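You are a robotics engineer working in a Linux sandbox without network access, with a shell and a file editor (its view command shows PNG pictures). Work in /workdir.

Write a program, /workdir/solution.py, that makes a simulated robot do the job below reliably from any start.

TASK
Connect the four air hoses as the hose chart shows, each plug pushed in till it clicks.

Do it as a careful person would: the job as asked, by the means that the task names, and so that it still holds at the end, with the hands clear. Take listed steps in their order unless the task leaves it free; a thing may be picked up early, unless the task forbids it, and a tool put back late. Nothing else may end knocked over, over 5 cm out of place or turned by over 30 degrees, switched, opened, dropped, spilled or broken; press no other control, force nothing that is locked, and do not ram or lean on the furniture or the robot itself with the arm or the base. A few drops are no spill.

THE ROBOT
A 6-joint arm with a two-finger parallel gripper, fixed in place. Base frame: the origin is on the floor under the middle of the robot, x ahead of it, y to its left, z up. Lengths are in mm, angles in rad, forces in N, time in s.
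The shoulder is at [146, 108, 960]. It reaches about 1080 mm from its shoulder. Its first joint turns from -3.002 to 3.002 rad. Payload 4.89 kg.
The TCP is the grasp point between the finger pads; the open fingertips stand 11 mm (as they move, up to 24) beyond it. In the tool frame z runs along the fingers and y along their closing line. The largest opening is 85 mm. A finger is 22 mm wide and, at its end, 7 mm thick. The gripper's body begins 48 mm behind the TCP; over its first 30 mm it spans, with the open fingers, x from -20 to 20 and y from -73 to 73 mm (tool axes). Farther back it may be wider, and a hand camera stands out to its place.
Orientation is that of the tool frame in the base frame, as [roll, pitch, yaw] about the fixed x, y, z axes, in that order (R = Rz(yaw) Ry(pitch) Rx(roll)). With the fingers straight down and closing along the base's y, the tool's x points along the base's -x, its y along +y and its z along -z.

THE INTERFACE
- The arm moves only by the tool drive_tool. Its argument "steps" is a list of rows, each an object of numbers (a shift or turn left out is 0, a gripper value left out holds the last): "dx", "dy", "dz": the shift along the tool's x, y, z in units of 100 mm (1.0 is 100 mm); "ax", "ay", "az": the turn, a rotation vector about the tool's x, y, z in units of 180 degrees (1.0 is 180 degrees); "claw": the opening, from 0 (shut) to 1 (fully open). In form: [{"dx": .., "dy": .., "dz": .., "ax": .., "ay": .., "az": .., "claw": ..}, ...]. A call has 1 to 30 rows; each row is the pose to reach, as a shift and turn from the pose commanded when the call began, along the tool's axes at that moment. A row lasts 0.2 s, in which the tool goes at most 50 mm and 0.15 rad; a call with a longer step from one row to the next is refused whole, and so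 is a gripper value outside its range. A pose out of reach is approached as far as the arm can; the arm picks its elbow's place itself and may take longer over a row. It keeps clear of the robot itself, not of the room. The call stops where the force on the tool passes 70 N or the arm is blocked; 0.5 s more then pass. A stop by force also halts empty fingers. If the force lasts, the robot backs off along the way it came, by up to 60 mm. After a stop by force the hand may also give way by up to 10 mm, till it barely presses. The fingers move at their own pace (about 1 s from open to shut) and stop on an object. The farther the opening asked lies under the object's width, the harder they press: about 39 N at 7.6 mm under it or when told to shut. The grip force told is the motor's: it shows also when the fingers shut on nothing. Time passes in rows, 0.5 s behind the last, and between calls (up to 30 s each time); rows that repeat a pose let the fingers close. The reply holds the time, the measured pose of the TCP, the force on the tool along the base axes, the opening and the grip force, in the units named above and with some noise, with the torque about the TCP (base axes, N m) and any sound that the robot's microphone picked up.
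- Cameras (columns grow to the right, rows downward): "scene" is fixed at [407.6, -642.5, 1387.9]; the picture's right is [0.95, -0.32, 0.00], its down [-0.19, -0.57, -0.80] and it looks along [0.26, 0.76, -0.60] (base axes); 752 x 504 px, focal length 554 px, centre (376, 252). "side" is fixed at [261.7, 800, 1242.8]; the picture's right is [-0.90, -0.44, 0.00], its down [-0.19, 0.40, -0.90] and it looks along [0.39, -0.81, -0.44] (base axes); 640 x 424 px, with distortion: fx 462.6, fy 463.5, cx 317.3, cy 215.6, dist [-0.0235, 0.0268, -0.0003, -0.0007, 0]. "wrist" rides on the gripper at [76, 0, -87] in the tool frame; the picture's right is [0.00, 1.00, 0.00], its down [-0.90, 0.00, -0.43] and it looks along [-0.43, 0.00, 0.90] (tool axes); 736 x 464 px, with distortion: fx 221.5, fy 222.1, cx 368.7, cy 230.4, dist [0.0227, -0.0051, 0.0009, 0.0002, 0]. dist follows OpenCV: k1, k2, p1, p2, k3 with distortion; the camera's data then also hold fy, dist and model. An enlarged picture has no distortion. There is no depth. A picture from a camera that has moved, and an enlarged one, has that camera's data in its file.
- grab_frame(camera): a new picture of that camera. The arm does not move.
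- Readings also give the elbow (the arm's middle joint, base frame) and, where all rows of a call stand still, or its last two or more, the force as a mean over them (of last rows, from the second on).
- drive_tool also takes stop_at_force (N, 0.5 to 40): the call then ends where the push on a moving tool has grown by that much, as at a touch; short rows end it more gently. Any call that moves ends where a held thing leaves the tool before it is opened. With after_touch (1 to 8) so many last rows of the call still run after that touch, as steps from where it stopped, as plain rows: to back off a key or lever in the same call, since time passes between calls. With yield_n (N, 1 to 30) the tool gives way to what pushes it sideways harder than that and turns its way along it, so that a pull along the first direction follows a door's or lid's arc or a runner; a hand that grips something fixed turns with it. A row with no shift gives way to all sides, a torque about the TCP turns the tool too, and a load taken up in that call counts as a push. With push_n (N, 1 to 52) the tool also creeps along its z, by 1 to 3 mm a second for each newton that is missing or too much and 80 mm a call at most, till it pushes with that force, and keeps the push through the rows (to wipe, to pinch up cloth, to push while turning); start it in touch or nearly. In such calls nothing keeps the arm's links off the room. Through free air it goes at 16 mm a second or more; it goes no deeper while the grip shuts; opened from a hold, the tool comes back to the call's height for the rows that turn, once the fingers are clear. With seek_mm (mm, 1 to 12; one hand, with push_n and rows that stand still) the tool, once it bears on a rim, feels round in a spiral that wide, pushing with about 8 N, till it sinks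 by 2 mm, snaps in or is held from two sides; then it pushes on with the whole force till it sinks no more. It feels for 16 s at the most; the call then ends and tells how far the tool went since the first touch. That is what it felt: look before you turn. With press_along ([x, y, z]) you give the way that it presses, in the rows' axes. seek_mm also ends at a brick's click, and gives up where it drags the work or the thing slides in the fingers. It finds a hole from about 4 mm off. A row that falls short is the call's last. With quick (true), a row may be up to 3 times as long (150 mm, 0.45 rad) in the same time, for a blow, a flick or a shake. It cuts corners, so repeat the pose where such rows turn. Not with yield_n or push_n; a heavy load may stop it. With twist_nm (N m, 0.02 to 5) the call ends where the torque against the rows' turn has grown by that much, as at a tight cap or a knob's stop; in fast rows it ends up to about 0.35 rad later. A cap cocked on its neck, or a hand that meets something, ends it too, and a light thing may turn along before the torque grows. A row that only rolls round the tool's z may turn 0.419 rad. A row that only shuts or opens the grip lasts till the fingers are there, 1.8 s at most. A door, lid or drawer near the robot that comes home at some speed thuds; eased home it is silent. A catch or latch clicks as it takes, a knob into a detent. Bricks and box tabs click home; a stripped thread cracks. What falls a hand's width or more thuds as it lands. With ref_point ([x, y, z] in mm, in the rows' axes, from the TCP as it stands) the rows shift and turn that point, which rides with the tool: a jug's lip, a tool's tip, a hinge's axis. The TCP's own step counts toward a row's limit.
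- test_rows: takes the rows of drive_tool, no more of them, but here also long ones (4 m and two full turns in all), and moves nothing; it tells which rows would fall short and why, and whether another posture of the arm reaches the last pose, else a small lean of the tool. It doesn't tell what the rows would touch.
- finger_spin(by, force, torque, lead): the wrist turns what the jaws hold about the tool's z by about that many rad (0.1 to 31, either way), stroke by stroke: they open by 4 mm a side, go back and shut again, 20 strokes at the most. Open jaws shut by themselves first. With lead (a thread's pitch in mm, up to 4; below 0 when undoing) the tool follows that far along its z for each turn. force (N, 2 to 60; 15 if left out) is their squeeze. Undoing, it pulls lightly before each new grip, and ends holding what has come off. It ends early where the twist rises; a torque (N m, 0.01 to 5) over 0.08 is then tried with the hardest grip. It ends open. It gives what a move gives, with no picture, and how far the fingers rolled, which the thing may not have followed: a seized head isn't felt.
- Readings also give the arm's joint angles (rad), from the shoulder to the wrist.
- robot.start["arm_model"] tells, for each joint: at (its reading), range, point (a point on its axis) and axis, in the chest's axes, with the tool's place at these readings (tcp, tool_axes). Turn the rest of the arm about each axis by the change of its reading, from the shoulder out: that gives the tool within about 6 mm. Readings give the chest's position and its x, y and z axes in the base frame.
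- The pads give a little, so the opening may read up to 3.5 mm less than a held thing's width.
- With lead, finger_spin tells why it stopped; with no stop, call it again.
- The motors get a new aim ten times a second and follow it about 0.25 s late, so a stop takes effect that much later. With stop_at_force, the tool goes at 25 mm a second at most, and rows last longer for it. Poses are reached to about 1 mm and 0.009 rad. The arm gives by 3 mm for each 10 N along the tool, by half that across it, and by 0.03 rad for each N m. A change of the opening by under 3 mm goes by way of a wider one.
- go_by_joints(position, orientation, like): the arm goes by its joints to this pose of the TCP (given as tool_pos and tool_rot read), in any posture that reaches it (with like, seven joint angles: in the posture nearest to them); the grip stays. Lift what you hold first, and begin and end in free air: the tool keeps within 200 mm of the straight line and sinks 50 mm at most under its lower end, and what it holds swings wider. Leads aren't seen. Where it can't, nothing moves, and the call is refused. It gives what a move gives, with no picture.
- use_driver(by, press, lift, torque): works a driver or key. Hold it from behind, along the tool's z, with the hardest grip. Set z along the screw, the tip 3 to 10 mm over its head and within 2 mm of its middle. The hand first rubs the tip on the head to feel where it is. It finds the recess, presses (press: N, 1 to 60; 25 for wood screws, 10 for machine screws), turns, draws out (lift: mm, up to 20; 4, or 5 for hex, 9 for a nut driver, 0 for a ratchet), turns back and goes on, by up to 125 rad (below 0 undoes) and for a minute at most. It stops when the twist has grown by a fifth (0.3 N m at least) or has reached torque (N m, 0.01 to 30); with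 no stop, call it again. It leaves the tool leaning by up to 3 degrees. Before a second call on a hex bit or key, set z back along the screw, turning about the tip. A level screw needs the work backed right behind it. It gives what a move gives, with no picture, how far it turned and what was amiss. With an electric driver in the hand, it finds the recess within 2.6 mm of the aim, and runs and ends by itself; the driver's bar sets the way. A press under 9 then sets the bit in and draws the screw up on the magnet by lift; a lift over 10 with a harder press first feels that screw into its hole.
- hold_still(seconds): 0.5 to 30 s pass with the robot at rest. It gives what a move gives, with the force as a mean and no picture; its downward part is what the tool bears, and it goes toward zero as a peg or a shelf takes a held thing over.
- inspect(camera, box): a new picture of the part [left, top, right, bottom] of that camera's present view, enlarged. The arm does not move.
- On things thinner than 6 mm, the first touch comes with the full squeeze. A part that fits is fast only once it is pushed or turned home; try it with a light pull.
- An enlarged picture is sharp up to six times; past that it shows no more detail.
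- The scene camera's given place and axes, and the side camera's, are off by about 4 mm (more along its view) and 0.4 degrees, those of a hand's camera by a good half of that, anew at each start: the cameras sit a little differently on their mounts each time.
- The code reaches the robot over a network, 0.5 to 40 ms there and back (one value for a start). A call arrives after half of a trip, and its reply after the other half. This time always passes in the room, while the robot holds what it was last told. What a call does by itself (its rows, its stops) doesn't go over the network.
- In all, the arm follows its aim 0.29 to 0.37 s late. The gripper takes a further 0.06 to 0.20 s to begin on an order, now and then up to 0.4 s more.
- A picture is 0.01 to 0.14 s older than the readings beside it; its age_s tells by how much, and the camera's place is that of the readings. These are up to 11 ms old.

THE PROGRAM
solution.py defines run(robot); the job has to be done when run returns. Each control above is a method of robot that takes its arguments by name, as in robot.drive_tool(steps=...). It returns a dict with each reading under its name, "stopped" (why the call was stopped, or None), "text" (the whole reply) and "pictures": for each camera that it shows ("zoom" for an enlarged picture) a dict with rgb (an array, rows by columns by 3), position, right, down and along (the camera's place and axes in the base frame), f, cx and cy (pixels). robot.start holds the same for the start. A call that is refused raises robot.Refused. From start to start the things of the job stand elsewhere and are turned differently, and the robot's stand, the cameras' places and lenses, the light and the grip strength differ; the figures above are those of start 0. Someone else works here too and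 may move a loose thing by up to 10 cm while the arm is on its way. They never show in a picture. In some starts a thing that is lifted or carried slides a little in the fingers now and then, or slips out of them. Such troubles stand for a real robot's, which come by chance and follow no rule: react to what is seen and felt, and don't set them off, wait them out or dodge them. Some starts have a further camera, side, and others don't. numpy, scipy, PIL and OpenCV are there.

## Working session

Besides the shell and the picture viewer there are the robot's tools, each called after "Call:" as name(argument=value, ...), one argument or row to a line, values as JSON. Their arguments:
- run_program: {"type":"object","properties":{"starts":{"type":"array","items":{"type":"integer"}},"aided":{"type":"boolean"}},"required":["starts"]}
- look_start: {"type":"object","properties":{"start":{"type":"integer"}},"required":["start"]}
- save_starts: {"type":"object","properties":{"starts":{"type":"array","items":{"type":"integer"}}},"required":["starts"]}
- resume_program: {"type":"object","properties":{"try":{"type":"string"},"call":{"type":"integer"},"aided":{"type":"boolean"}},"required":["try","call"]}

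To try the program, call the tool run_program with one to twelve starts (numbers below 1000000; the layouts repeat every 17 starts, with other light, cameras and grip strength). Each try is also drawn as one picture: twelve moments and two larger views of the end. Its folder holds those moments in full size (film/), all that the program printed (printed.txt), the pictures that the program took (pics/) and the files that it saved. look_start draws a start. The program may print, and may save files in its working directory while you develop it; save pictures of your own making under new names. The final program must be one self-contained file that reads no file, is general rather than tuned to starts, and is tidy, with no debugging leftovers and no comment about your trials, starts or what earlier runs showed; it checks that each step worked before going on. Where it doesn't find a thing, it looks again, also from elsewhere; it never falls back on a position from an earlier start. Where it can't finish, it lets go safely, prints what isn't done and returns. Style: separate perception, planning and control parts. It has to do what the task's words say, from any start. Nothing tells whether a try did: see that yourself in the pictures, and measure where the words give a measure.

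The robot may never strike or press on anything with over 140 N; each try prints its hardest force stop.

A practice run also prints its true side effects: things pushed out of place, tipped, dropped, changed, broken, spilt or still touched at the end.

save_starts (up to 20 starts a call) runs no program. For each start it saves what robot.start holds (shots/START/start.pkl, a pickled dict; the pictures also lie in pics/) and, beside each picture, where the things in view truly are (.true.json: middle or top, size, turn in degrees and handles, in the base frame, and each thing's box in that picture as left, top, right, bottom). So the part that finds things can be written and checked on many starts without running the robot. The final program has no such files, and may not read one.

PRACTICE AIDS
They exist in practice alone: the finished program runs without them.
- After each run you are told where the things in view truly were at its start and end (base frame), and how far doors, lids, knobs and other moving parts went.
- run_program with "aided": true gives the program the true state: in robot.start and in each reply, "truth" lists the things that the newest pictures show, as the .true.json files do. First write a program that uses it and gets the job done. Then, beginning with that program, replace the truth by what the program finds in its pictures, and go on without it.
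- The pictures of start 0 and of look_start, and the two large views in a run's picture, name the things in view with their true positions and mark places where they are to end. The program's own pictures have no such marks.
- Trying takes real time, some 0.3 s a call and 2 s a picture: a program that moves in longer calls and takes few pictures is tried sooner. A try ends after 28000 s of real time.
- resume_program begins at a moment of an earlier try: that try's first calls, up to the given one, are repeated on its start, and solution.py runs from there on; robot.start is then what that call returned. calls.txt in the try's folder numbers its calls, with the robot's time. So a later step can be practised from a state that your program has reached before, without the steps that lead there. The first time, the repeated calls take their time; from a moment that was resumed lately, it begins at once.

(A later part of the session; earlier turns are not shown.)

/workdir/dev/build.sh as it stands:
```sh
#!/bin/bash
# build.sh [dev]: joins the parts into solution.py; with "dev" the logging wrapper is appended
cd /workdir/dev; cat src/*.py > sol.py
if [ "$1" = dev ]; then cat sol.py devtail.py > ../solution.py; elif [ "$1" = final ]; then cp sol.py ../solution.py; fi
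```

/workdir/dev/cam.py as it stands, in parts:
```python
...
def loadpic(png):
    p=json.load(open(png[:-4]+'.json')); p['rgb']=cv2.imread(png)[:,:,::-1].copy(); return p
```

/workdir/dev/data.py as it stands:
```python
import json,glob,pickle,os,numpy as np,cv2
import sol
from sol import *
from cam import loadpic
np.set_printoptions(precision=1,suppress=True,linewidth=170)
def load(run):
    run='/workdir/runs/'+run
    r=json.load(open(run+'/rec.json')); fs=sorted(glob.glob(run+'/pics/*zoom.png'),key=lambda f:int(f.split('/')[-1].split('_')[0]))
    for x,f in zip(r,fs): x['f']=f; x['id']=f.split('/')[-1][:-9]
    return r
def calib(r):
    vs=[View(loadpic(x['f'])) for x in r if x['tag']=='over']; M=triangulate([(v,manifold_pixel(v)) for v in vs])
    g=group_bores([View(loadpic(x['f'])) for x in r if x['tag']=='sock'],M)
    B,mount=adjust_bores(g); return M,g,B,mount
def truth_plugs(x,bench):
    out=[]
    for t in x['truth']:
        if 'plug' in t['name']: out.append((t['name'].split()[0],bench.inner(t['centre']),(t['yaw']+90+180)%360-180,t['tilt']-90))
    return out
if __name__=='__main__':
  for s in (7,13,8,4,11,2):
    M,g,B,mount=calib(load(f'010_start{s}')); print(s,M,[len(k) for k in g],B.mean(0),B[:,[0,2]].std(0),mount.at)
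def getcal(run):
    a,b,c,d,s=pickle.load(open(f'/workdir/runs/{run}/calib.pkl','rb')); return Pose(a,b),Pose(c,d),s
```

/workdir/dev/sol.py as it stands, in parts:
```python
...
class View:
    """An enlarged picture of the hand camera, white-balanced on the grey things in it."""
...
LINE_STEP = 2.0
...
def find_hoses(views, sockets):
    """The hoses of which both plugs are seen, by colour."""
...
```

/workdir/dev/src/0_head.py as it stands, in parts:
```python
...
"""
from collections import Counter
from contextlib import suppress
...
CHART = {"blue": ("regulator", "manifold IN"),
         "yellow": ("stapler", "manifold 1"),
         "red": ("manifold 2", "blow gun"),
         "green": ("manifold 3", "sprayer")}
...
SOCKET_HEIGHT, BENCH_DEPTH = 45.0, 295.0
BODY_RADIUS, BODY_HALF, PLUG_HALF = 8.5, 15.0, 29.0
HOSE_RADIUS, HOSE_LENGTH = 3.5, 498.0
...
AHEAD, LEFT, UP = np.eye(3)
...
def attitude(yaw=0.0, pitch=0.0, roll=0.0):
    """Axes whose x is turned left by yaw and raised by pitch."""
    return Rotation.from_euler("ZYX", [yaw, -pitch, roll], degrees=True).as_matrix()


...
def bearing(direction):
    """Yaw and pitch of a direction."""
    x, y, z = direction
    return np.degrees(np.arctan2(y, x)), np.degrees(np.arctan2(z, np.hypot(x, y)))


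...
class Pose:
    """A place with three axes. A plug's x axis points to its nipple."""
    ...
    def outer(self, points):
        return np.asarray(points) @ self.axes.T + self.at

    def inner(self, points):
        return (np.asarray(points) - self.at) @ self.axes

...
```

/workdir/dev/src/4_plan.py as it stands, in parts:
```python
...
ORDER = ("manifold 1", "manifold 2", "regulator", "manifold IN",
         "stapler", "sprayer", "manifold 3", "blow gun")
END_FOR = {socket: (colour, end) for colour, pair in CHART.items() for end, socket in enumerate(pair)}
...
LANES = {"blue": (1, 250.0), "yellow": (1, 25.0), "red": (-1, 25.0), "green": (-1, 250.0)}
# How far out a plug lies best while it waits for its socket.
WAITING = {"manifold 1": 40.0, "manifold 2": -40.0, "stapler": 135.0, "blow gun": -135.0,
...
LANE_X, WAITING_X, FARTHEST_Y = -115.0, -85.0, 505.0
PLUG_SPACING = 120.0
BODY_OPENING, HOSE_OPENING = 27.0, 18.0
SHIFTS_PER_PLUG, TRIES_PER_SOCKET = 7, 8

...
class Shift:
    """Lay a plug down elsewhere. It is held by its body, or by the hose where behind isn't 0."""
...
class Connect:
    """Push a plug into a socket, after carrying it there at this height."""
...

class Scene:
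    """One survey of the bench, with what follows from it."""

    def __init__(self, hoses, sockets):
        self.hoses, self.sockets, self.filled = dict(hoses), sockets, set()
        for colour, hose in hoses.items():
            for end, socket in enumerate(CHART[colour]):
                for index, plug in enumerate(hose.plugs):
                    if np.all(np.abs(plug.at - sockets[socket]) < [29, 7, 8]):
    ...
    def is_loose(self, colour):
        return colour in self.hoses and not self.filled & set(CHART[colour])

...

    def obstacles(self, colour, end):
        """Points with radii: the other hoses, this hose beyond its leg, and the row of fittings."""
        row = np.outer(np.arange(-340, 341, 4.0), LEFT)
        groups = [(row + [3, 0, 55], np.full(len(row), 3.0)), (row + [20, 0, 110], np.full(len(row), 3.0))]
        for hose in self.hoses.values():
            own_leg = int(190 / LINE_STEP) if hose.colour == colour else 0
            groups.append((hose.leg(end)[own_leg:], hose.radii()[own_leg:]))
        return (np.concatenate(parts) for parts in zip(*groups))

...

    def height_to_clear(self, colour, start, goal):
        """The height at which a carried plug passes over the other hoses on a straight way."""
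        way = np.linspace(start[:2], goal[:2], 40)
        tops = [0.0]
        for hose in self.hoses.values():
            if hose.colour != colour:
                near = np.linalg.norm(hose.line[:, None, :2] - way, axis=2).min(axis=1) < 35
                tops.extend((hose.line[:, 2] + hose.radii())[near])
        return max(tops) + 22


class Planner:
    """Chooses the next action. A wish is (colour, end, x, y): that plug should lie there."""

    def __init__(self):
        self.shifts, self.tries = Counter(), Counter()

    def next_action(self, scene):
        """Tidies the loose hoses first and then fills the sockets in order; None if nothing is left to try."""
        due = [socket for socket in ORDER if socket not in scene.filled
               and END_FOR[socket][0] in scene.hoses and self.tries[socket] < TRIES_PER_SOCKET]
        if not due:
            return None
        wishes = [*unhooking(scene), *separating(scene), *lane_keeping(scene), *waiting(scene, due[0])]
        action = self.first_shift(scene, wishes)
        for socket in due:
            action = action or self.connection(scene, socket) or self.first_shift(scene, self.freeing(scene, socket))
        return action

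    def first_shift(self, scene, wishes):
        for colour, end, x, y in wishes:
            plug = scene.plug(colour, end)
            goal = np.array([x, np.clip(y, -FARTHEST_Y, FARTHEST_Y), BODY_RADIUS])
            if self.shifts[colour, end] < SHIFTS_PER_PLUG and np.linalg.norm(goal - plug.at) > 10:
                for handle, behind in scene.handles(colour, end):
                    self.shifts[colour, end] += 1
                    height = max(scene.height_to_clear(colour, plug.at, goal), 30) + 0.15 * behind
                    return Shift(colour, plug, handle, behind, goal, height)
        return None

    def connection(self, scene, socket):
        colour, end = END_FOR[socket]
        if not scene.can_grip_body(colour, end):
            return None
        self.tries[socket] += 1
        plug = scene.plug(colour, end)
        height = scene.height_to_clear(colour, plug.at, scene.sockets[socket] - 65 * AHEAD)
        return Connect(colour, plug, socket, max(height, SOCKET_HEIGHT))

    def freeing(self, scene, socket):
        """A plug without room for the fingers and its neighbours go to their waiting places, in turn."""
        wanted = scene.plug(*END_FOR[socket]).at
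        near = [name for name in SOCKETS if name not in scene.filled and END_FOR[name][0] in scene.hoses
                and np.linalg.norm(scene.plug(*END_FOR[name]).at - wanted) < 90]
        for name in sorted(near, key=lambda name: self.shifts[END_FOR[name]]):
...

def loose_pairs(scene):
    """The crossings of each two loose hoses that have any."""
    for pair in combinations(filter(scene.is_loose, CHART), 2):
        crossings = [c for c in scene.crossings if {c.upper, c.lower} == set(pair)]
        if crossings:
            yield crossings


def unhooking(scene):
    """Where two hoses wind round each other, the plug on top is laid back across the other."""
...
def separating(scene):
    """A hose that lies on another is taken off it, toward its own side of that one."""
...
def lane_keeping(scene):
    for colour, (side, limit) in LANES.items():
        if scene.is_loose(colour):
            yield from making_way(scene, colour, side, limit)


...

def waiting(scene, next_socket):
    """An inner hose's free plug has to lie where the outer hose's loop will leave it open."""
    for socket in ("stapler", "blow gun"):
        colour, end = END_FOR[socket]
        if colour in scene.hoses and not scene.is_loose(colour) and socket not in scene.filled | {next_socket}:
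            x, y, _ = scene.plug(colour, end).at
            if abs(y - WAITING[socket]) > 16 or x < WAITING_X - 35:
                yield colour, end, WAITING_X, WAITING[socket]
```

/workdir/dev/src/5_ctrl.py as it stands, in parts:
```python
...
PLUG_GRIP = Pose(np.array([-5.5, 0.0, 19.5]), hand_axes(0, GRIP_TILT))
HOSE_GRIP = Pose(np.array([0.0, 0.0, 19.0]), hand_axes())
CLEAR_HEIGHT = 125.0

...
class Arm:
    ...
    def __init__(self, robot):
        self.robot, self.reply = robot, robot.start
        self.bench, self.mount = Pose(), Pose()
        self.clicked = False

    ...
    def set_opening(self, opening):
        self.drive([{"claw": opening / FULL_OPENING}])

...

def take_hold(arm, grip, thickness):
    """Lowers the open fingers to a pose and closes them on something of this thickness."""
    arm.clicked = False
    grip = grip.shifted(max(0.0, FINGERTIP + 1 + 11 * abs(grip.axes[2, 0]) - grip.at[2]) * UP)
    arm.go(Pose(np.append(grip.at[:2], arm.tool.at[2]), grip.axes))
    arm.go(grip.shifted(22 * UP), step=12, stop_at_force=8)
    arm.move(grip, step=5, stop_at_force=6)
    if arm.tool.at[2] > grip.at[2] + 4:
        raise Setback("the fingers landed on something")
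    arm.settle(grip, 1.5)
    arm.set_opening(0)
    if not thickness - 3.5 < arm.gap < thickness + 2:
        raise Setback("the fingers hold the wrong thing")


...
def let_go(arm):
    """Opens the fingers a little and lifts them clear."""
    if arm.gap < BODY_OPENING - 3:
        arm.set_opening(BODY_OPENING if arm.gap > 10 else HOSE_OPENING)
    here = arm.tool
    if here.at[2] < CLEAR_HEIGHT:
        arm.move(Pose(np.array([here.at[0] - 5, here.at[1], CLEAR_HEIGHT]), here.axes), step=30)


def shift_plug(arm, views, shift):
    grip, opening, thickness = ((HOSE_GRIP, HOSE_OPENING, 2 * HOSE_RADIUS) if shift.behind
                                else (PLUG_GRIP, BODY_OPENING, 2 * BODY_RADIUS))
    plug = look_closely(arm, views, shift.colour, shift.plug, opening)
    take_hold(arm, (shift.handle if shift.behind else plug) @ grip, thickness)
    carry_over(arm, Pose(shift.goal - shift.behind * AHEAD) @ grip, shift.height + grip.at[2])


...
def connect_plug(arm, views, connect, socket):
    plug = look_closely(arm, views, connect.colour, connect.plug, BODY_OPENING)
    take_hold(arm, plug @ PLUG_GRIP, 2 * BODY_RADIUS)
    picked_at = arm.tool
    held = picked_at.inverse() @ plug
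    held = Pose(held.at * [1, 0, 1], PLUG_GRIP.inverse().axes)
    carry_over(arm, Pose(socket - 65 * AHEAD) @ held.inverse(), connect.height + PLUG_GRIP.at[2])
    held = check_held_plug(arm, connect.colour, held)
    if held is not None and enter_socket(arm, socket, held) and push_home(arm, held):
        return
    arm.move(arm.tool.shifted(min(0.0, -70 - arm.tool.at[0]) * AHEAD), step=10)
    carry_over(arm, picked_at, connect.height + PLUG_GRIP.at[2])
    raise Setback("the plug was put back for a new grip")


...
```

View /workdir/dev/s.jpg

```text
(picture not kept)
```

```bash
cd /workdir/runs && grep -A14 "^SCENE 184" 012_start24/log.txt | cut -c1-200;  grep -A14 "^SCENE 107" 012_start27/log.txt | cut -c1-200; for s in 17 20 23 33; do echo $s; grep -B1 "CONNECT green.*manifold 3" 012_start$s/log.txt | cut -c1-200; done
```

```text
SCENE 184 b[(-15,310,45),(-15,75,45)]y[(-15,195,45),(-15,25,45)]r[(-15,-25,45),(-75,-151,8)]g[(-62,-193,8),(-15,-310,45)] ['b/y']
SHIFT green [ -62.  -193.7    8.5] behind 42.0 to [ -85.  -255.     8.5] 36
    1006.7 [ -63.  -196.9   96.2] [0.2, -0.2, 0.5] 18.3   
  lying 190 [ -62.  -193.7    8.5] [8. 0.] -> [ -64.2 -192.9    7.5] [9.  0.5] TRUE [ -65.8 -193.3    7.6] yaw 9.0 pitch 0
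    1009.9 [-102.9 -199.5   98.7] [0.0, -0.2, 0.7] 18.3   
    1012.7 [-103.6 -199.6   46.1] [-0.6, -0.4, 0.8] 18.3   
    1014.5 [-101.  -199.8   25.8] [-0.4, 0.1, 0.3] 18.3   
    1015.7 [-101.  -199.8   25.8] [0.3, 0.2, -0.3] 9.5   
  SETBACK the fingers hold the wrong thing
    1016.9 [-101.  -199.8   25.8] [0.6, 0.5, 0.5] 17.4   
    1018.5 [-107.6 -199.7  124.6] [0.3, -0.4, -0.2] 17.4   
SCENE 191 b[(-15,310,45),(-15,75,45)]y[(-15,195,45),(-15,25,45)]r[(-15,-25,45),(-75,-151,8)]g[(-62,-192,8),(-15,-310,45)] ['b/y']
SHIFT green [ -62.  -192.     8.5] behind 42.0 to [ -85.  -255.     8.5] 36
    1038.0 [ -62.9 -191.9  100.2] [0.9, -0.7, 0.1] 18.1   
  lying 197 [ -62.  -192.     8.5] [12.  0.] -> [ -64.1 -192.2    7.7] [9.9 0.2] TRUE [ -65.8 -193.3    8.6] yaw 10.0 pitch 0
SCENE 107 b[(-15,310,45),(-15,75,45)]y[(-15,195,45),(-15,25,45)]r[(-15,-25,45),(-75,-149,8)]g[(-70,-189,11),(-14,-310,46)] ['b/y']
SHIFT green [ -70.1 -189.6   11.3] behind 42.0 to [ -85.  -255.     8.5] 36
    628.9 [ -77.1 -197.4  103.5] [0.3, -0.1, -0.2] 17.6   
  lying 113 [ -70.1 -189.6   11.3] [12.  8.] -> [ -71.  -189.5    8.2] [11.  -0.5] TRUE [ -70.  -189.4   10.2] yaw 11.0 pitch 0
    632.7 [-110.3 -195.8  102.8] [-0.7, 0.4, 0.0] 17.6   
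    635.8 [-110.4 -196.7   49.8] [0.1, -0.2, -0.1] 17.6   
    637.7 [-109.7 -198.1   26.5] [0.4, -0.6, -0.8] 17.6   
    639.1 [-109.6 -198.1   26.5] [0.0, 0.3, 0.1] 5.0   
    641.2 [-109.8 -197.8   55.6] [0.0, 0.6, -0.5] 5.0   
    644.5 [-127.8 -256.2   55.2] [0.6, 0.0, -1.0] 5.0   
    646.5 [-126.1 -254.9   27.5] [-0.6, -0.2, -0.6] 5.0   
    647.9 [-126.1 -254.9   27.5] [-0.2, 0.8, -0.5] 18.1   
    649.6 [-130.1 -254.1  124.4] [-0.1, -0.9, -0.1] 18.1   
SCENE 114 b[(-15,310,45),(-15,75,45)]y[(-15,195,45),(-15,25,45)]r[(-15,-25,45),(-75,-149,8)]g[(-52,-184,11),(-15,-310,45)] ['b/y']
SHIFT green [ -52. -184.   11.] behind 42.0 to [ -85.  -255.     8.5] 45
17
SCENE 170 b[(-15,310,45),(-15,74,45)]y[(-15,195,45),(-15,25,45)]r[(-15,-25,45),(-76,-148,8)]g[(-65,-190,8),(-14,-310,46)] ['b/y']
CONNECT green [ -66.  -190.4    8.5] manifold 3 45
20
SCENE 212 b[(-15,310,45),(-15,74,45)]y[(-15,195,45),(-15,24,45)]r[(-15,-24,45),(-69,-157,8)]g[(-51,-217,11),(-14,-310,46)] ['b/y']
CONNECT green [ -52.  -217.9   11. ] manifold 3 45
23
SCENE 107 b[(-14,308,46),(-15,74,45)]y[(-15,194,45),(-15,24,45)]r[(-15,-25,45),(-75,-149,8)]g[(-68,-192,11),(-14,-310,46)] ['b/y']
CONNECT green [ -68. -192.   11.] manifold 3 45
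33
SCENE 149 b[(-15,310,45),(-15,74,45)]y[(-15,195,45),(-15,24,45)]r[(-15,-25,45),(-76,-152,8)]g[(-62,-198,11),(-14,-310,46)] ['b/y']
CONNECT green [ -62. -198.   11.] manifold 3 45
```

```bash
cd /workdir/runs && for s in 17 20; do echo == $s; grep -E "^SCENE|^SHIFT|^CONNECT|SETBACK" 012_start$s/log.txt | head -34 | cut -c1-170; done; cd ../dev; python t_scan2.py "012_start17:[0,6,7,8,11,13]" "012_start20:[0,9,12]" >/dev/null
```

```text
== 17
SCENE 10 b[(-190,328,8),(-132,222,8)]y[(-87,27,8),(-124,-64,8)]r[(-73,-33,8),(-78,-152,8)]g[(-148,-192,8),(-163,-311,8)] ['y/r']
SHIFT yellow [-87.5  27.9   8.5] behind 0.0 to [-115.   116.     8.5] 30
SCENE 17 b[(-191,327,8),(-132,222,8)]y[(-114,114,8),(-124,-62,8)]r[(-74,-34,8),(-78,-152,8)]g[(-148,-192,8),(-163,-311,8)] ['y/r']
SHIFT blue [-191.8  327.1    8.5] behind 0.0 to [-115.   385.     8.5] 30
SCENE 24 b[(-114,384,6),(-126,222,8)]y[(-114,114,8),(-125,-62,8)]r[(-74,-34,8),(-78,-152,8)]g[(-148,-192,8),(-163,-311,8)] ['y/r']
SHIFT blue [-126.   222.     8.5] behind 0.0 to [-115.   265.     8.5] 30
SCENE 31 b[(-114,382,8),(-114,264,8)]y[(-114,114,8),(-125,-62,8)]r[(-74,-34,8),(-78,-152,8)]g[(-148,-192,8),(-163,-311,8)] ['y/r']
SHIFT green [-164.  -311.4    8.5] behind 0.0 to [-115.  -372.3    8.5] 30
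SCENE 38 b[(-114,382,8),(-114,264,8)]y[(-114,114,8),(-124,-62,8)]r[(-74,-34,8),(-78,-152,8)]g[(-145,-192,8),(-114,-372,11)] ['y/r']
SHIFT green [-145.9 -192.7    8.5] behind 0.0 to [-115.  -265.     8.5] 30
SCENE 45 b[(-114,382,8),(-114,264,8)]y[(-114,114,8),(-125,-62,8)]r[(-73,-33,8),(-78,-152,8)]g[(-114,-266,8),(-114,-372,11)] ['y/r']
SHIFT red [-74.  -33.9   8.5] behind 0.0 to [-85.  -40.    8.5] 30
SCENE 52 b[(-114,384,6),(-114,264,8)]y[(-114,114,8),(-132,-60,8)]r[(-83,-39,8),(-78,-152,8)]g[(-114,-266,8),(-114,-372,8)] ['y/r']
CONNECT blue [-114.  384.    6.] regulator 45
SCENE 60 b[(-15,309,45),(-64,196,8)]y[(-114,114,8),(-132,-60,8)]r[(-83,-39,8),(-78,-152,8)]g[(-114,-266,8),(-114,-372,8)] ['y/r']
CONNECT blue [-64.  196.    8.5] manifold IN 45
SCENE 68 b[(-15,310,45),(-15,74,46)]y[(-113,115,8),(-132,-60,8)]r[(-84,-40,8),(-78,-152,8)]g[(-114,-266,8),(-114,-372,8)] ['b/y', 'y/r']
SHIFT yellow [-114.   115.6    8.5] behind 58.0 to [-115.   224.7    8.5] 70
SCENE 75 b[(-15,310,45),(-15,74,45)]y[(-123,244,10),(-147,-38,8)]r[(-83,-21,8),(-78,-152,8)]g[(-114,-266,8),(-114,-372,8)] ['b/y', 'y/r']
SHIFT yellow [-123.5  244.1   10.4] behind 74.0 to [-115.   284.1    8.5] 75
SCENE 82 b[(-14,308,46),(-15,74,45)]y[(-111,290,3),(-172,8,8)]r[(-102,50,8),(-78,-152,8)]g[(-114,-266,8),(-114,-374,6)] ['b/y', 'y/r']
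SHIFT yellow [-111.9  290.8    3.5] behind 58.0 to [-115.   330.8    8.5] 74
SCENE 89 b[(-14,308,46),(-15,74,45)]y[(-122,344,8),(-177,49,11)]r[(-114,104,6),(-83,-141,8)]g[(-114,-266,8),(-114,-372,11)] ['b/r', 'y/r']
SHIFT yellow [-177.8   49.6   11. ] behind 42.0 to [-115.   162.6    8.5] 64
SCENE 96 b[(-14,308,46),(-15,74,45)]y[(-121,341,8),(-112,160,8)]r[(-114,110,12),(-83,-141,8)]g[(-114,-266,8),(-114,-372,11)] ['y/b', 'b/r']
SHIFT red [ -83.9 -141.3    8.5] behind 0.0 to [-115.  -240.     8.5] 39
SCENE 103 b[(-15,310,45),(-15,74,45)]y[(-121,341,8),(-112,160,8)]r[(-138,-36,8),(-112,-242,8)]g[(-116,-272,8),(-114,-372,11)] ['y/b']
CONNECT yellow [-112.   160.     8.5] manifold 1 70
SCENE 111 b[(-15,310,45),(-15,74,45)]y[(-126,251,11),(-15,25,45)]r[(-138,-36,8),(-112,-242,8)]g[(-116,-272,8),(-114,-372,8)] ['b/y']
SHIFT yellow [-126.7  251.    11. ] behind 106.0 to [-85.  135.    8.5] 72
SCENE 118 b[(-15,310,45),(-15,74,45)]y[(-95,173,8),(-15,25,45)]r[(-138,-36,8),(-113,-241,8)]g[(-116,-272,8),(-114,-372,8)] ['b/y']
SHIFT yellow [-95.8 173.2   8.5] behind 0.0 to [-85.  135.    8.5] 30
SCENE 125 b[(-14,308,46),(-15,74,45)]y[(-78,146,8),(-15,25,45)]r[(-138,-36,8),(-112,-242,8)]g[(-116,-272,8),(-114,-372,11)] ['b/y']
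CONNECT red [-138.   -36.     8.5] manifold 2 45
== 20
SCENE 10 b[(-148,305,8),(-176,188,8)]y[(-85,34,8),(-120,-74,8)]r[(-92,-20,8),(-108,-133,11)]g[(-145,-206,8),(-207,-306,3)] ['y/r', 'r/g', 'g/r']
SHIFT red [-108.  -133.9   11. ] behind 0.0 to [-108.  -256.9    8.5] 39
SCENE 17 b[(-147,304,8),(-176,188,8)]y[(-83,36,8),(-111,-83,8)]r[(-96,-24,8),(-102,-258,8)]g[(-147,-206,8),(-206,-306,4)] ['y/r', 'g/r']
SHIFT blue [-176.   188.     8.5] behind 0.0 to [-115.   212.8    8.5] 30
SCENE 24 b[(-138,313,8),(-114,212,8)]y[(-83,36,8),(-110,-84,8)]r[(-96,-24,8),(-100,-258,8)]g[(-147,-206,8),(-206,-306,4)] ['y/r', 'g/r']
SHIFT yellow [-84.   36.4   8.5] behind 0.0 to [-115.    96.     8.5] 30
SCENE 31 b[(-138,314,8),(-114,212,8)]y[(-114,96,8),(-110,-82,8)]r[(-96,-24,8),(-102,-258,8)]g[(-147,-206,8),(-206,-306,4)] ['y/r', 'g/r']
SHIFT yellow [-110.   -82.     8.5] behind 0.0 to [-115.    32.8    8.5] 39
SCENE 38 b[(-138,313,8),(-114,212,8)]y[(-111,66,8),(-114,32,8)]r[(-95,-22,8),(-102,-258,8)]g[(-147,-206,8),(-206,-306,4)] ['g/r']
SHIFT green [-206.8 -306.5    4.3] behind 0.0 to [-115.  -386.9    8.5] 30
SCENE 45 b[(-138,314,8),(-114,212,8)]y[(-111,66,8),(-114,32,8)]r[(-96,-24,8),(-100,-258,8)]g[(-134,-211,11),(-112,-386,8)] ['g/r']
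SHIFT green [-134.1 -211.4   11. ] behind 0.0 to [-115.  -313.6    8.5] 39
SCENE 52 b[(-138,313,8),(-114,212,8)]y[(-111,66,8),(-114,32,8)]r[(-96,-24,8),(-99,-259,8)]g[(-114,-314,11),(-114,-373,8)] []
SHIFT blue [-138.   313.9    8.5] behind 0.0 to [-115.   385.     8.5] 30
SCENE 59 b[(-112,384,8),(-116,214,8)]y[(-112,66,8),(-114,32,8)]r[(-96,-24,8),(-99,-259,8)]g[(-114,-314,8),(-114,-373,8)] []
SHIFT blue [-116.   214.     8.5] behind 0.0 to [-115.   265.     8.5] 30
SCENE 66 b[(-112,384,8),(-114,266,8)]y[(-111,66,8),(-114,32,8)]r[(-96,-23,11),(-100,-258,8)]g[(-114,-314,8),(-114,-373,8)] []
SHIFT red [-96.3 -23.1  11.3] behind 0.0 to [-115.   -40.     8.5] 30
SCENE 73 b[(-112,384,8),(-114,266,8)]y[(-111,66,8),(-114,32,8)]r[(-112,-39,8),(-109,-235,8)]g[(-114,-314,8),(-114,-373,8)] []
SHIFT yellow [-111.8   66.9    8.5] behind 42.0 to [-85.  135.    8.5] 36
  SETBACK the fingers hold the wrong thing
SCENE 80 b[(-112,384,8),(-114,266,8)]y[(-111,66,8),(-114,32,8)]r[(-112,-40,8),(-108,-236,8)]g[(-113,-313,8),(-114,-373,8)] []
SHIFT yellow [-114.    32.     8.5] behind 42.0 to [-85.   40.    8.5] 36
  SETBACK the fingers hold the wrong thing
SCENE 87 b[(-112,384,8),(-113,265,8)]y[(-111,66,8),(-114,32,8)]r[(-112,-40,8),(-109,-235,8)]g[(-114,-314,8),(-114,-373,8)] []
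SHIFT red [-112.   -40.     8.5] behind 0.0 to [-85.  -40.    8.5] 30
SCENE 94 b[(-112,384,8),(-114,266,8)]y[(-111,66,8),(-114,32,8)]r[(-84,-42,8),(-110,-234,8)]g[(-114,-314,8),(-114,-373,8)] []
SHIFT yellow [-111.8   66.9    8.5] behind 42.0 to [-85.  135.    8.5] 36
SCENE 101 b[(-112,384,8),(-113,265,8)]y[(-84,134,8),(-112,30,8)]r[(-84,-42,8),(-110,-234,8)]g[(-114,-314,11),(-114,-373,8)] []
CONNECT yellow [-112.    30.     8.5] manifold 1 45
SCENE 109 b[(-112,384,8),(-114,266,8)]y[(-73,155,8),(-15,24,45)]r[(-84,-42,8),(-110,-234,8)]g[(-114,-314,8),(-114,-373,8)] []
SHIFT yellow [-73.9 155.4   8.5] behind 0.0 to [-85.  135.    8.5] 30
SCENE 116 b[(-112,384,8),(-114,266,8)]y[(-77,151,8),(-15,24,45)]r[(-84,-42,8),(-110,-234,8)]g[(-114,-314,8),(-114,-373,8)] []
SHIFT yellow [-77.9 151.3   8.5] behind 0.0 to [-85.  135.    8.5] 30
```

View /workdir/dev/s.jpg

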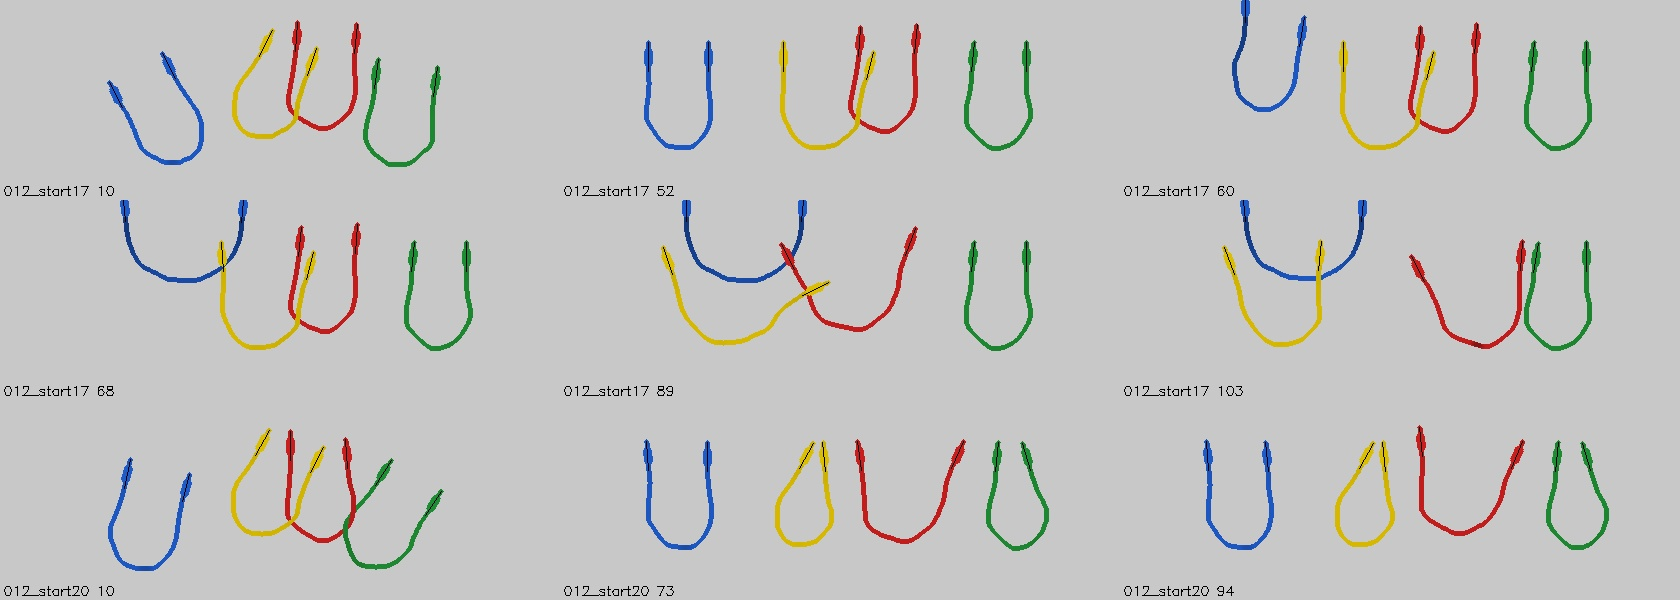

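```bash
cd /workdir/dev && cat > ed.py <<'E'
def sub(p,*pairs):
    s=open(p).read()
    for a,b in pairs:
        assert s.count(a)==1,(p,a,s.count(a))
        s=s.replace(a,b)
    open(p,'w').write(s)
def between(p,a,b,new):
    s=open(p).read(); i=s.index(a); j=s.index(b,i) if b else len(s); open(p,'w').write(s[:i]+new+s[j:])
E
python - <<'E'
from ed import *
P='src/4_plan.py'
between(P,'# How far out a plug lies best','LANE_X','''# Where the free plug of a half-connected inner hose has to wait: the outer hose will hang round it.
WAITING = {"stapler": 135.0, "blow gun": -135.0}
''')
sub(P,('BODY_OPENING, HOSE_OPENING = 27.0, 18.0\n','BODY_OPENING, HOSE_OPENING = 25.0, 16.0\nNUDGE = 9.0  # how far a finger may push a hose or a loose plug aside\n'),
('SHIFTS_PER_PLUG, TRIES_PER_SOCKET = 7, 8','SHIFTS_PER_PLUG, TRIES_PER_SOCKET = 9, 8'))
between(P,'    def obstacles(','    def height_to_clear','''    def legs_beside(self, colour, end):
        """All that isn't this end's own leg, as (colour, end, points, radii)."""
        for hose in self.hoses.values():
            half = len(hose.line) // 2 + 1
            for other_end in (0, 1):
                own = int(190 / LINE_STEP) if (hose.colour, other_end) == (colour, end) else 0
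                if own < half:
                    yield hose.colour, other_end, hose.leg(other_end)[own:half], hose.radii()[own:half]

    def has_room(self, colour, end, handle, opening, nudge):
        """Whether the fingers can go down to a handle, pushing hoses aside by no more than nudge."""
        row = np.outer(np.arange(-340, 341, 4.0), LEFT)
        fittings = np.vstack([row + [3, 0, 55], row + [20, 0, 110]])
        return (finger_room(handle, opening, fittings, 3.0) > 1
                and all(finger_room(handle, opening, points, radii) > 1 - nudge
                        for _, _, points, radii in self.legs_beside(colour, end)))

    def can_grip_body(self, colour, end, nudge):
        return self.has_room(colour, end, self.plug(colour, end), BODY_OPENING, nudge)

    def handles(self, colour, end):
        """Where an end can be gripped, as (pose, distance behind the plug), the best first."""
        leg = self.hoses[colour].leg(end)
        for nudge in (0.0, NUDGE):
            if self.can_grip_body(colour, end, nudge):
                yield self.plug(colour, end), 0.0
            for behind in np.arange(44.0, 125.0, 8.0):
                k = min(int((PLUG_HALF + behind) / LINE_STEP), len(leg) - 6)
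                handle = Pose(leg[k], attitude(bearing(leg[k - 5] - leg[k + 5])[0]))
                if self.has_room(colour, end, handle, HOSE_OPENING, nudge / 2):
                    yield handle, behind

''')
sub(P,('class Scene:','''def finger_room(handle, opening, points, radii):
    """How far the open fingers stay from some balls on their way down to a handle."""
    level = Pose(handle.at * [1, 1, 0], attitude(bearing(handle.axes[:, 0])[0]))
    along, across, height = level.inner(points).T
    over_tips = height + radii - max(handle.at[2] - 6, 1)
    half_width = opening / 2 + np.interp(over_tips, [2, 8, 35, 72], [7.5, 14, 14, 36])
    beside = np.abs(across) - half_width
    beyond = np.maximum(along - 11, -11 - 0.22 * over_tips - along)
    return np.min(np.where(over_tips > 0, np.maximum(beside, beyond) - radii, np.inf))


class Scene:'''))
between(P,'    def __init__(self):\n        self.shifts','def loose_pairs','''    def __init__(self):
        self.shifts, self.tries = defaultdict(list), Counter()

    def next_action(self, scene):
        """Tidies the loose hoses first and then fills the sockets in order; None if nothing is left to try."""
        due = [socket for socket in ORDER if socket not in scene.filled
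               and END_FOR[socket][0] in scene.hoses and self.tries[socket] < TRIES_PER_SOCKET]
        if not due:
            return None
        wishes = [*unhooking(scene), *separating(scene), *lane_keeping(scene), *waiting(scene, due[0])]
        wishes += [wish for colour, end, _, _ in wishes if not any(scene.handles(colour, end))
                   for wish in freeing(scene, colour, end)]
        action = self.first_shift(scene, wishes)
        for socket in due:
            if not scene.can_grip_body(*END_FOR[socket], NUDGE if self.tries[socket] < 2 else 0.0):
                action = action or self.first_shift(scene, freeing(scene, *END_FOR[socket]))
            action = action or self.connection(scene, socket)
        return action

    def first_shift(self, scene, wishes):
        """The shift for the first wish that can be met. One that changed nothing is tried again by the next handle."""
        for colour, end, x, y in wishes:
            plug, earlier = scene.plug(colour, end), self.shifts[colour, end]
            goal = np.array([x, np.clip(y, -FARTHEST_Y, FARTHEST_Y), BODY_RADIUS])
            repeats = sum(np.linalg.norm(shift.plug.at - plug.at) < 8 and np.linalg.norm(shift.goal - goal) < 12
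                          for shift in earlier)
            if len(earlier) < SHIFTS_PER_PLUG and repeats < 2 and np.linalg.norm(goal - plug.at) > 10:
                for handle, behind in list(scene.handles(colour, end))[:repeats + 1][-1:]:
                    height = max(scene.height_to_clear(colour, plug.at, goal), 30) + 0.15 * behind
                    earlier.append(Shift(colour, plug, handle, behind, goal, height))
                    return earlier[-1]
        return None

    def connection(self, scene, socket):
        colour, end = END_FOR[socket]
        if not scene.can_grip_body(colour, end, NUDGE):
            return None
        self.tries[socket] += 1
        plug = scene.plug(colour, end)
        height = scene.height_to_clear(colour, plug.at, scene.sockets[socket] - 65 * AHEAD)
        return Connect(colour, plug, socket, max(height, SOCKET_HEIGHT))


def freeing(scene, colour, end):
    """A plug without room for the fingers and the leg that is most in their way are moved apart."""
    plug = scene.plug(colour, end)
    *other, points, _ = min(scene.legs_beside(colour, end),
                            key=lambda leg: finger_room(plug, BODY_OPENING, *leg[2:]))
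    side = np.sign(points[np.linalg.norm(points - plug.at, axis=1).argmin(), 1] - plug.at[1]) or 1.0
    movers = sorted([(colour, end, -side), (*other, side)], key=lambda mover: not scene.is_loose(mover[0]))
    for mover, mover_end, way in movers:
        if CHART[mover][mover_end] not in scene.filled:
            x, y, _ = scene.plug(mover, mover_end).at
            yield mover, mover_end, min(x, WAITING_X), y + 45 * way


''')
between(P,'def waiting(',None,'''def waiting(scene, next_socket):
    """An inner hose's free plug is brought to its waiting place; its hose pushes it some way back."""
    for socket, place in WAITING.items():
        colour, end = END_FOR[socket]
        if colour in scene.hoses and not scene.is_loose(colour) and socket not in scene.filled | {next_socket}:
            x, y, _ = scene.plug(colour, end).at
            if abs(y - place) > 23 or x < WAITING_X - 35:
                yield colour, end, WAITING_X, place

''')
sub('src/0_head.py',('import Counter','import Counter, defaultdict'))
sub('src/5_ctrl.py',
('def take_hold(arm, grip, thickness):\n    """Lowers the open fingers to a pose and closes them on something of this thickness."""','def take_hold(arm, grip, gaps):\n    """Lowers the open fingers to a pose and closes them; they have to end between these two gaps."""'),
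('    if not thickness - 3.5 < arm.gap < thickness + 2:','    if not gaps[0] < arm.gap < gaps[1]:'),
('''    grip, opening, thickness = ((HOSE_GRIP, HOSE_OPENING, 2 * HOSE_RADIUS) if shift.behind
                                else (PLUG_GRIP, BODY_OPENING, 2 * BODY_RADIUS))
''','''    grip, opening, gaps = (HOSE_GRIP, HOSE_OPENING, HOSE_GAPS) if shift.behind else (PLUG_GRIP, BODY_OPENING, BODY_GAPS)
'''),
('@ grip, thickness)','@ grip, gaps)'),
('''    take_hold(arm, plug @ PLUG_GRIP, 2 * BODY_RADIUS)
    picked_at''','''    take_hold(arm, plug @ PLUG_GRIP, BODY_GAPS)
    picked_at'''),
('''    take_hold(arm, plug @ PLUG_GRIP, 2 * BODY_RADIUS)
    push_home''','''    take_hold(arm, plug @ PLUG_GRIP, BODY_GAPS)
    push_home'''),
('CLEAR_HEIGHT = 125.0','BODY_GAPS, HOSE_GAPS = (13.5, 19.0), (3.5, 10.8)\nCLEAR_HEIGHT = 125.0'),
('''    if arm.gap < BODY_OPENING - 3:
        arm.set_opening(BODY_OPENING if arm.gap > 10 else HOSE_OPENING)
''','''    if arm.reply["gripper_force"] > 3:
        arm.set_opening(max(arm.gap + 9, HOSE_OPENING))
'''))
E
./build.sh dev; cat > t_plan.py <<'E'
from data import *
from t_scan2 import scans
import sys
for a in sys.argv[1:]:
    run,_,w=a.partition(':'); r=load(run); bench,mount,socks=getcal(run)
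    for k in eval(w+','):
        S=Scene(find_hoses([View(loadpic(r[j]['f']),bench,mount) for j in range(k,k+6)],socks),socks); A=Planner().next_action(S)
        room={f'{c[0]}{e}':round(float(min(finger_room(S.plug(c,e),BODY_OPENING,*l[2:]) for l in S.legs_beside(c,e))),1) for c in S.hoses for e in (0,1) if CHART[c][e] not in S.filled}
        print(run,k,room, A and (type(A).__name__,A.colour,A.plug.at,getattr(A,'socket',None) or (A.behind,A.goal)))
E
python t_plan.py 012_start17:10,17,45,52,68 012_start20:73,94 012_start24:184,219 012_start27:107,114,184; grep -h -m3 -o "gripper_force.\{8\}" ../runs/012_start17/calls.txt | head -3
```

```text
012_start17 10 {'b0': 85.8, 'b1': 82.9, 'y0': 16.0, 'y1': 2.8, 'r0': 8.5, 'r1': 19.7, 'g0': 10.8, 'g1': 85.2} ('Shift', 'yellow', array([-87.5,  27.9,   8.5]), (0.0, array([-115. ,  116. ,    8.5])))
012_start17 17 {'b0': 84.9, 'b1': 55.5, 'y0': 52.1, 'y1': 1.3, 'r0': 8.6, 'r1': 19.7, 'g0': 11.0, 'g1': 85.5} ('Shift', 'yellow', array([-124.2,  -62.8,    8.5]), (0.0, array([-115. ,   28.7,    8.5])))
012_start17 45 {'b0': 83.0, 'b1': 83.0, 'y0': 104.1, 'y1': 1.0, 'r0': 9.0, 'r1': 44.8, 'g0': 69.9, 'g1': 70.2} ('Shift', 'yellow', array([-125.7,  -62.4,    8.5]), (0.0, array([-115. ,   28.7,    8.5])))
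012_start17 52 {'b0': 85.0, 'b1': 85.0, 'y0': 108.1, 'y1': -5.5, 'r0': -0.0, 'r1': 50.5, 'g0': 69.9, 'g1': 70.2} ('Shift', 'yellow', array([-132. ,  -60. ,    8.5]), (0.0, array([-115. ,   24.7,    8.5])))
012_start17 68 {'y0': -15.3, 'y1': -5.3, 'r0': 0.4, 'r1': 50.8, 'g0': 69.9, 'g1': 70.2} ('Shift', 'yellow', array([-114. ,  115.6,    8.5]), (np.float64(52.0), array([-115. ,  224.7,    8.5])))
012_start20 73 {'b0': 82.0, 'b1': 82.4, 'y0': -3.3, 'y1': -5.5, 'r0': 35.6, 'r1': 34.3, 'g0': 18.2, 'g1': 18.4} ('Connect', 'yellow', array([-114. ,   32. ,    8.5]), 'manifold 1')
012_start20 94 {'b0': 82.7, 'b1': 82.7, 'y0': -3.4, 'y1': -5.5, 'r0': 40.9, 'r1': 35.3, 'g0': 17.9, 'g1': 18.4} ('Connect', 'yellow', array([-114. ,   32. ,    8.5]), 'manifold 1')
012_start24 184 {'r1': 3.0, 'g0': 1.5} ('Connect', 'green', array([ -62. , -193.7,    8.5]), 'manifold 3')
012_start24 219 {'r1': 1.3, 'g0': -6.2} ('Connect', 'green', array([ -54. , -186. ,    8.5]), 'manifold 3')
012_start27 107 {'r1': 0.6, 'g0': 0.8} ('Connect', 'green', array([ -70.1, -189.6,   11.3]), 'manifold 3')
012_start27 114 {'r1': 3.0, 'g0': -6.3} ('Connect', 'green', array([ -52., -184.,   11.]), 'manifold 3')
012_start27 184 {'r1': -1.7, 'g0': -11.3} ('Shift', 'green', array([ -57.9, -182.5,   10.7]), (np.float64(44.0), array([ -85. , -227.5,    8.5])))
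```

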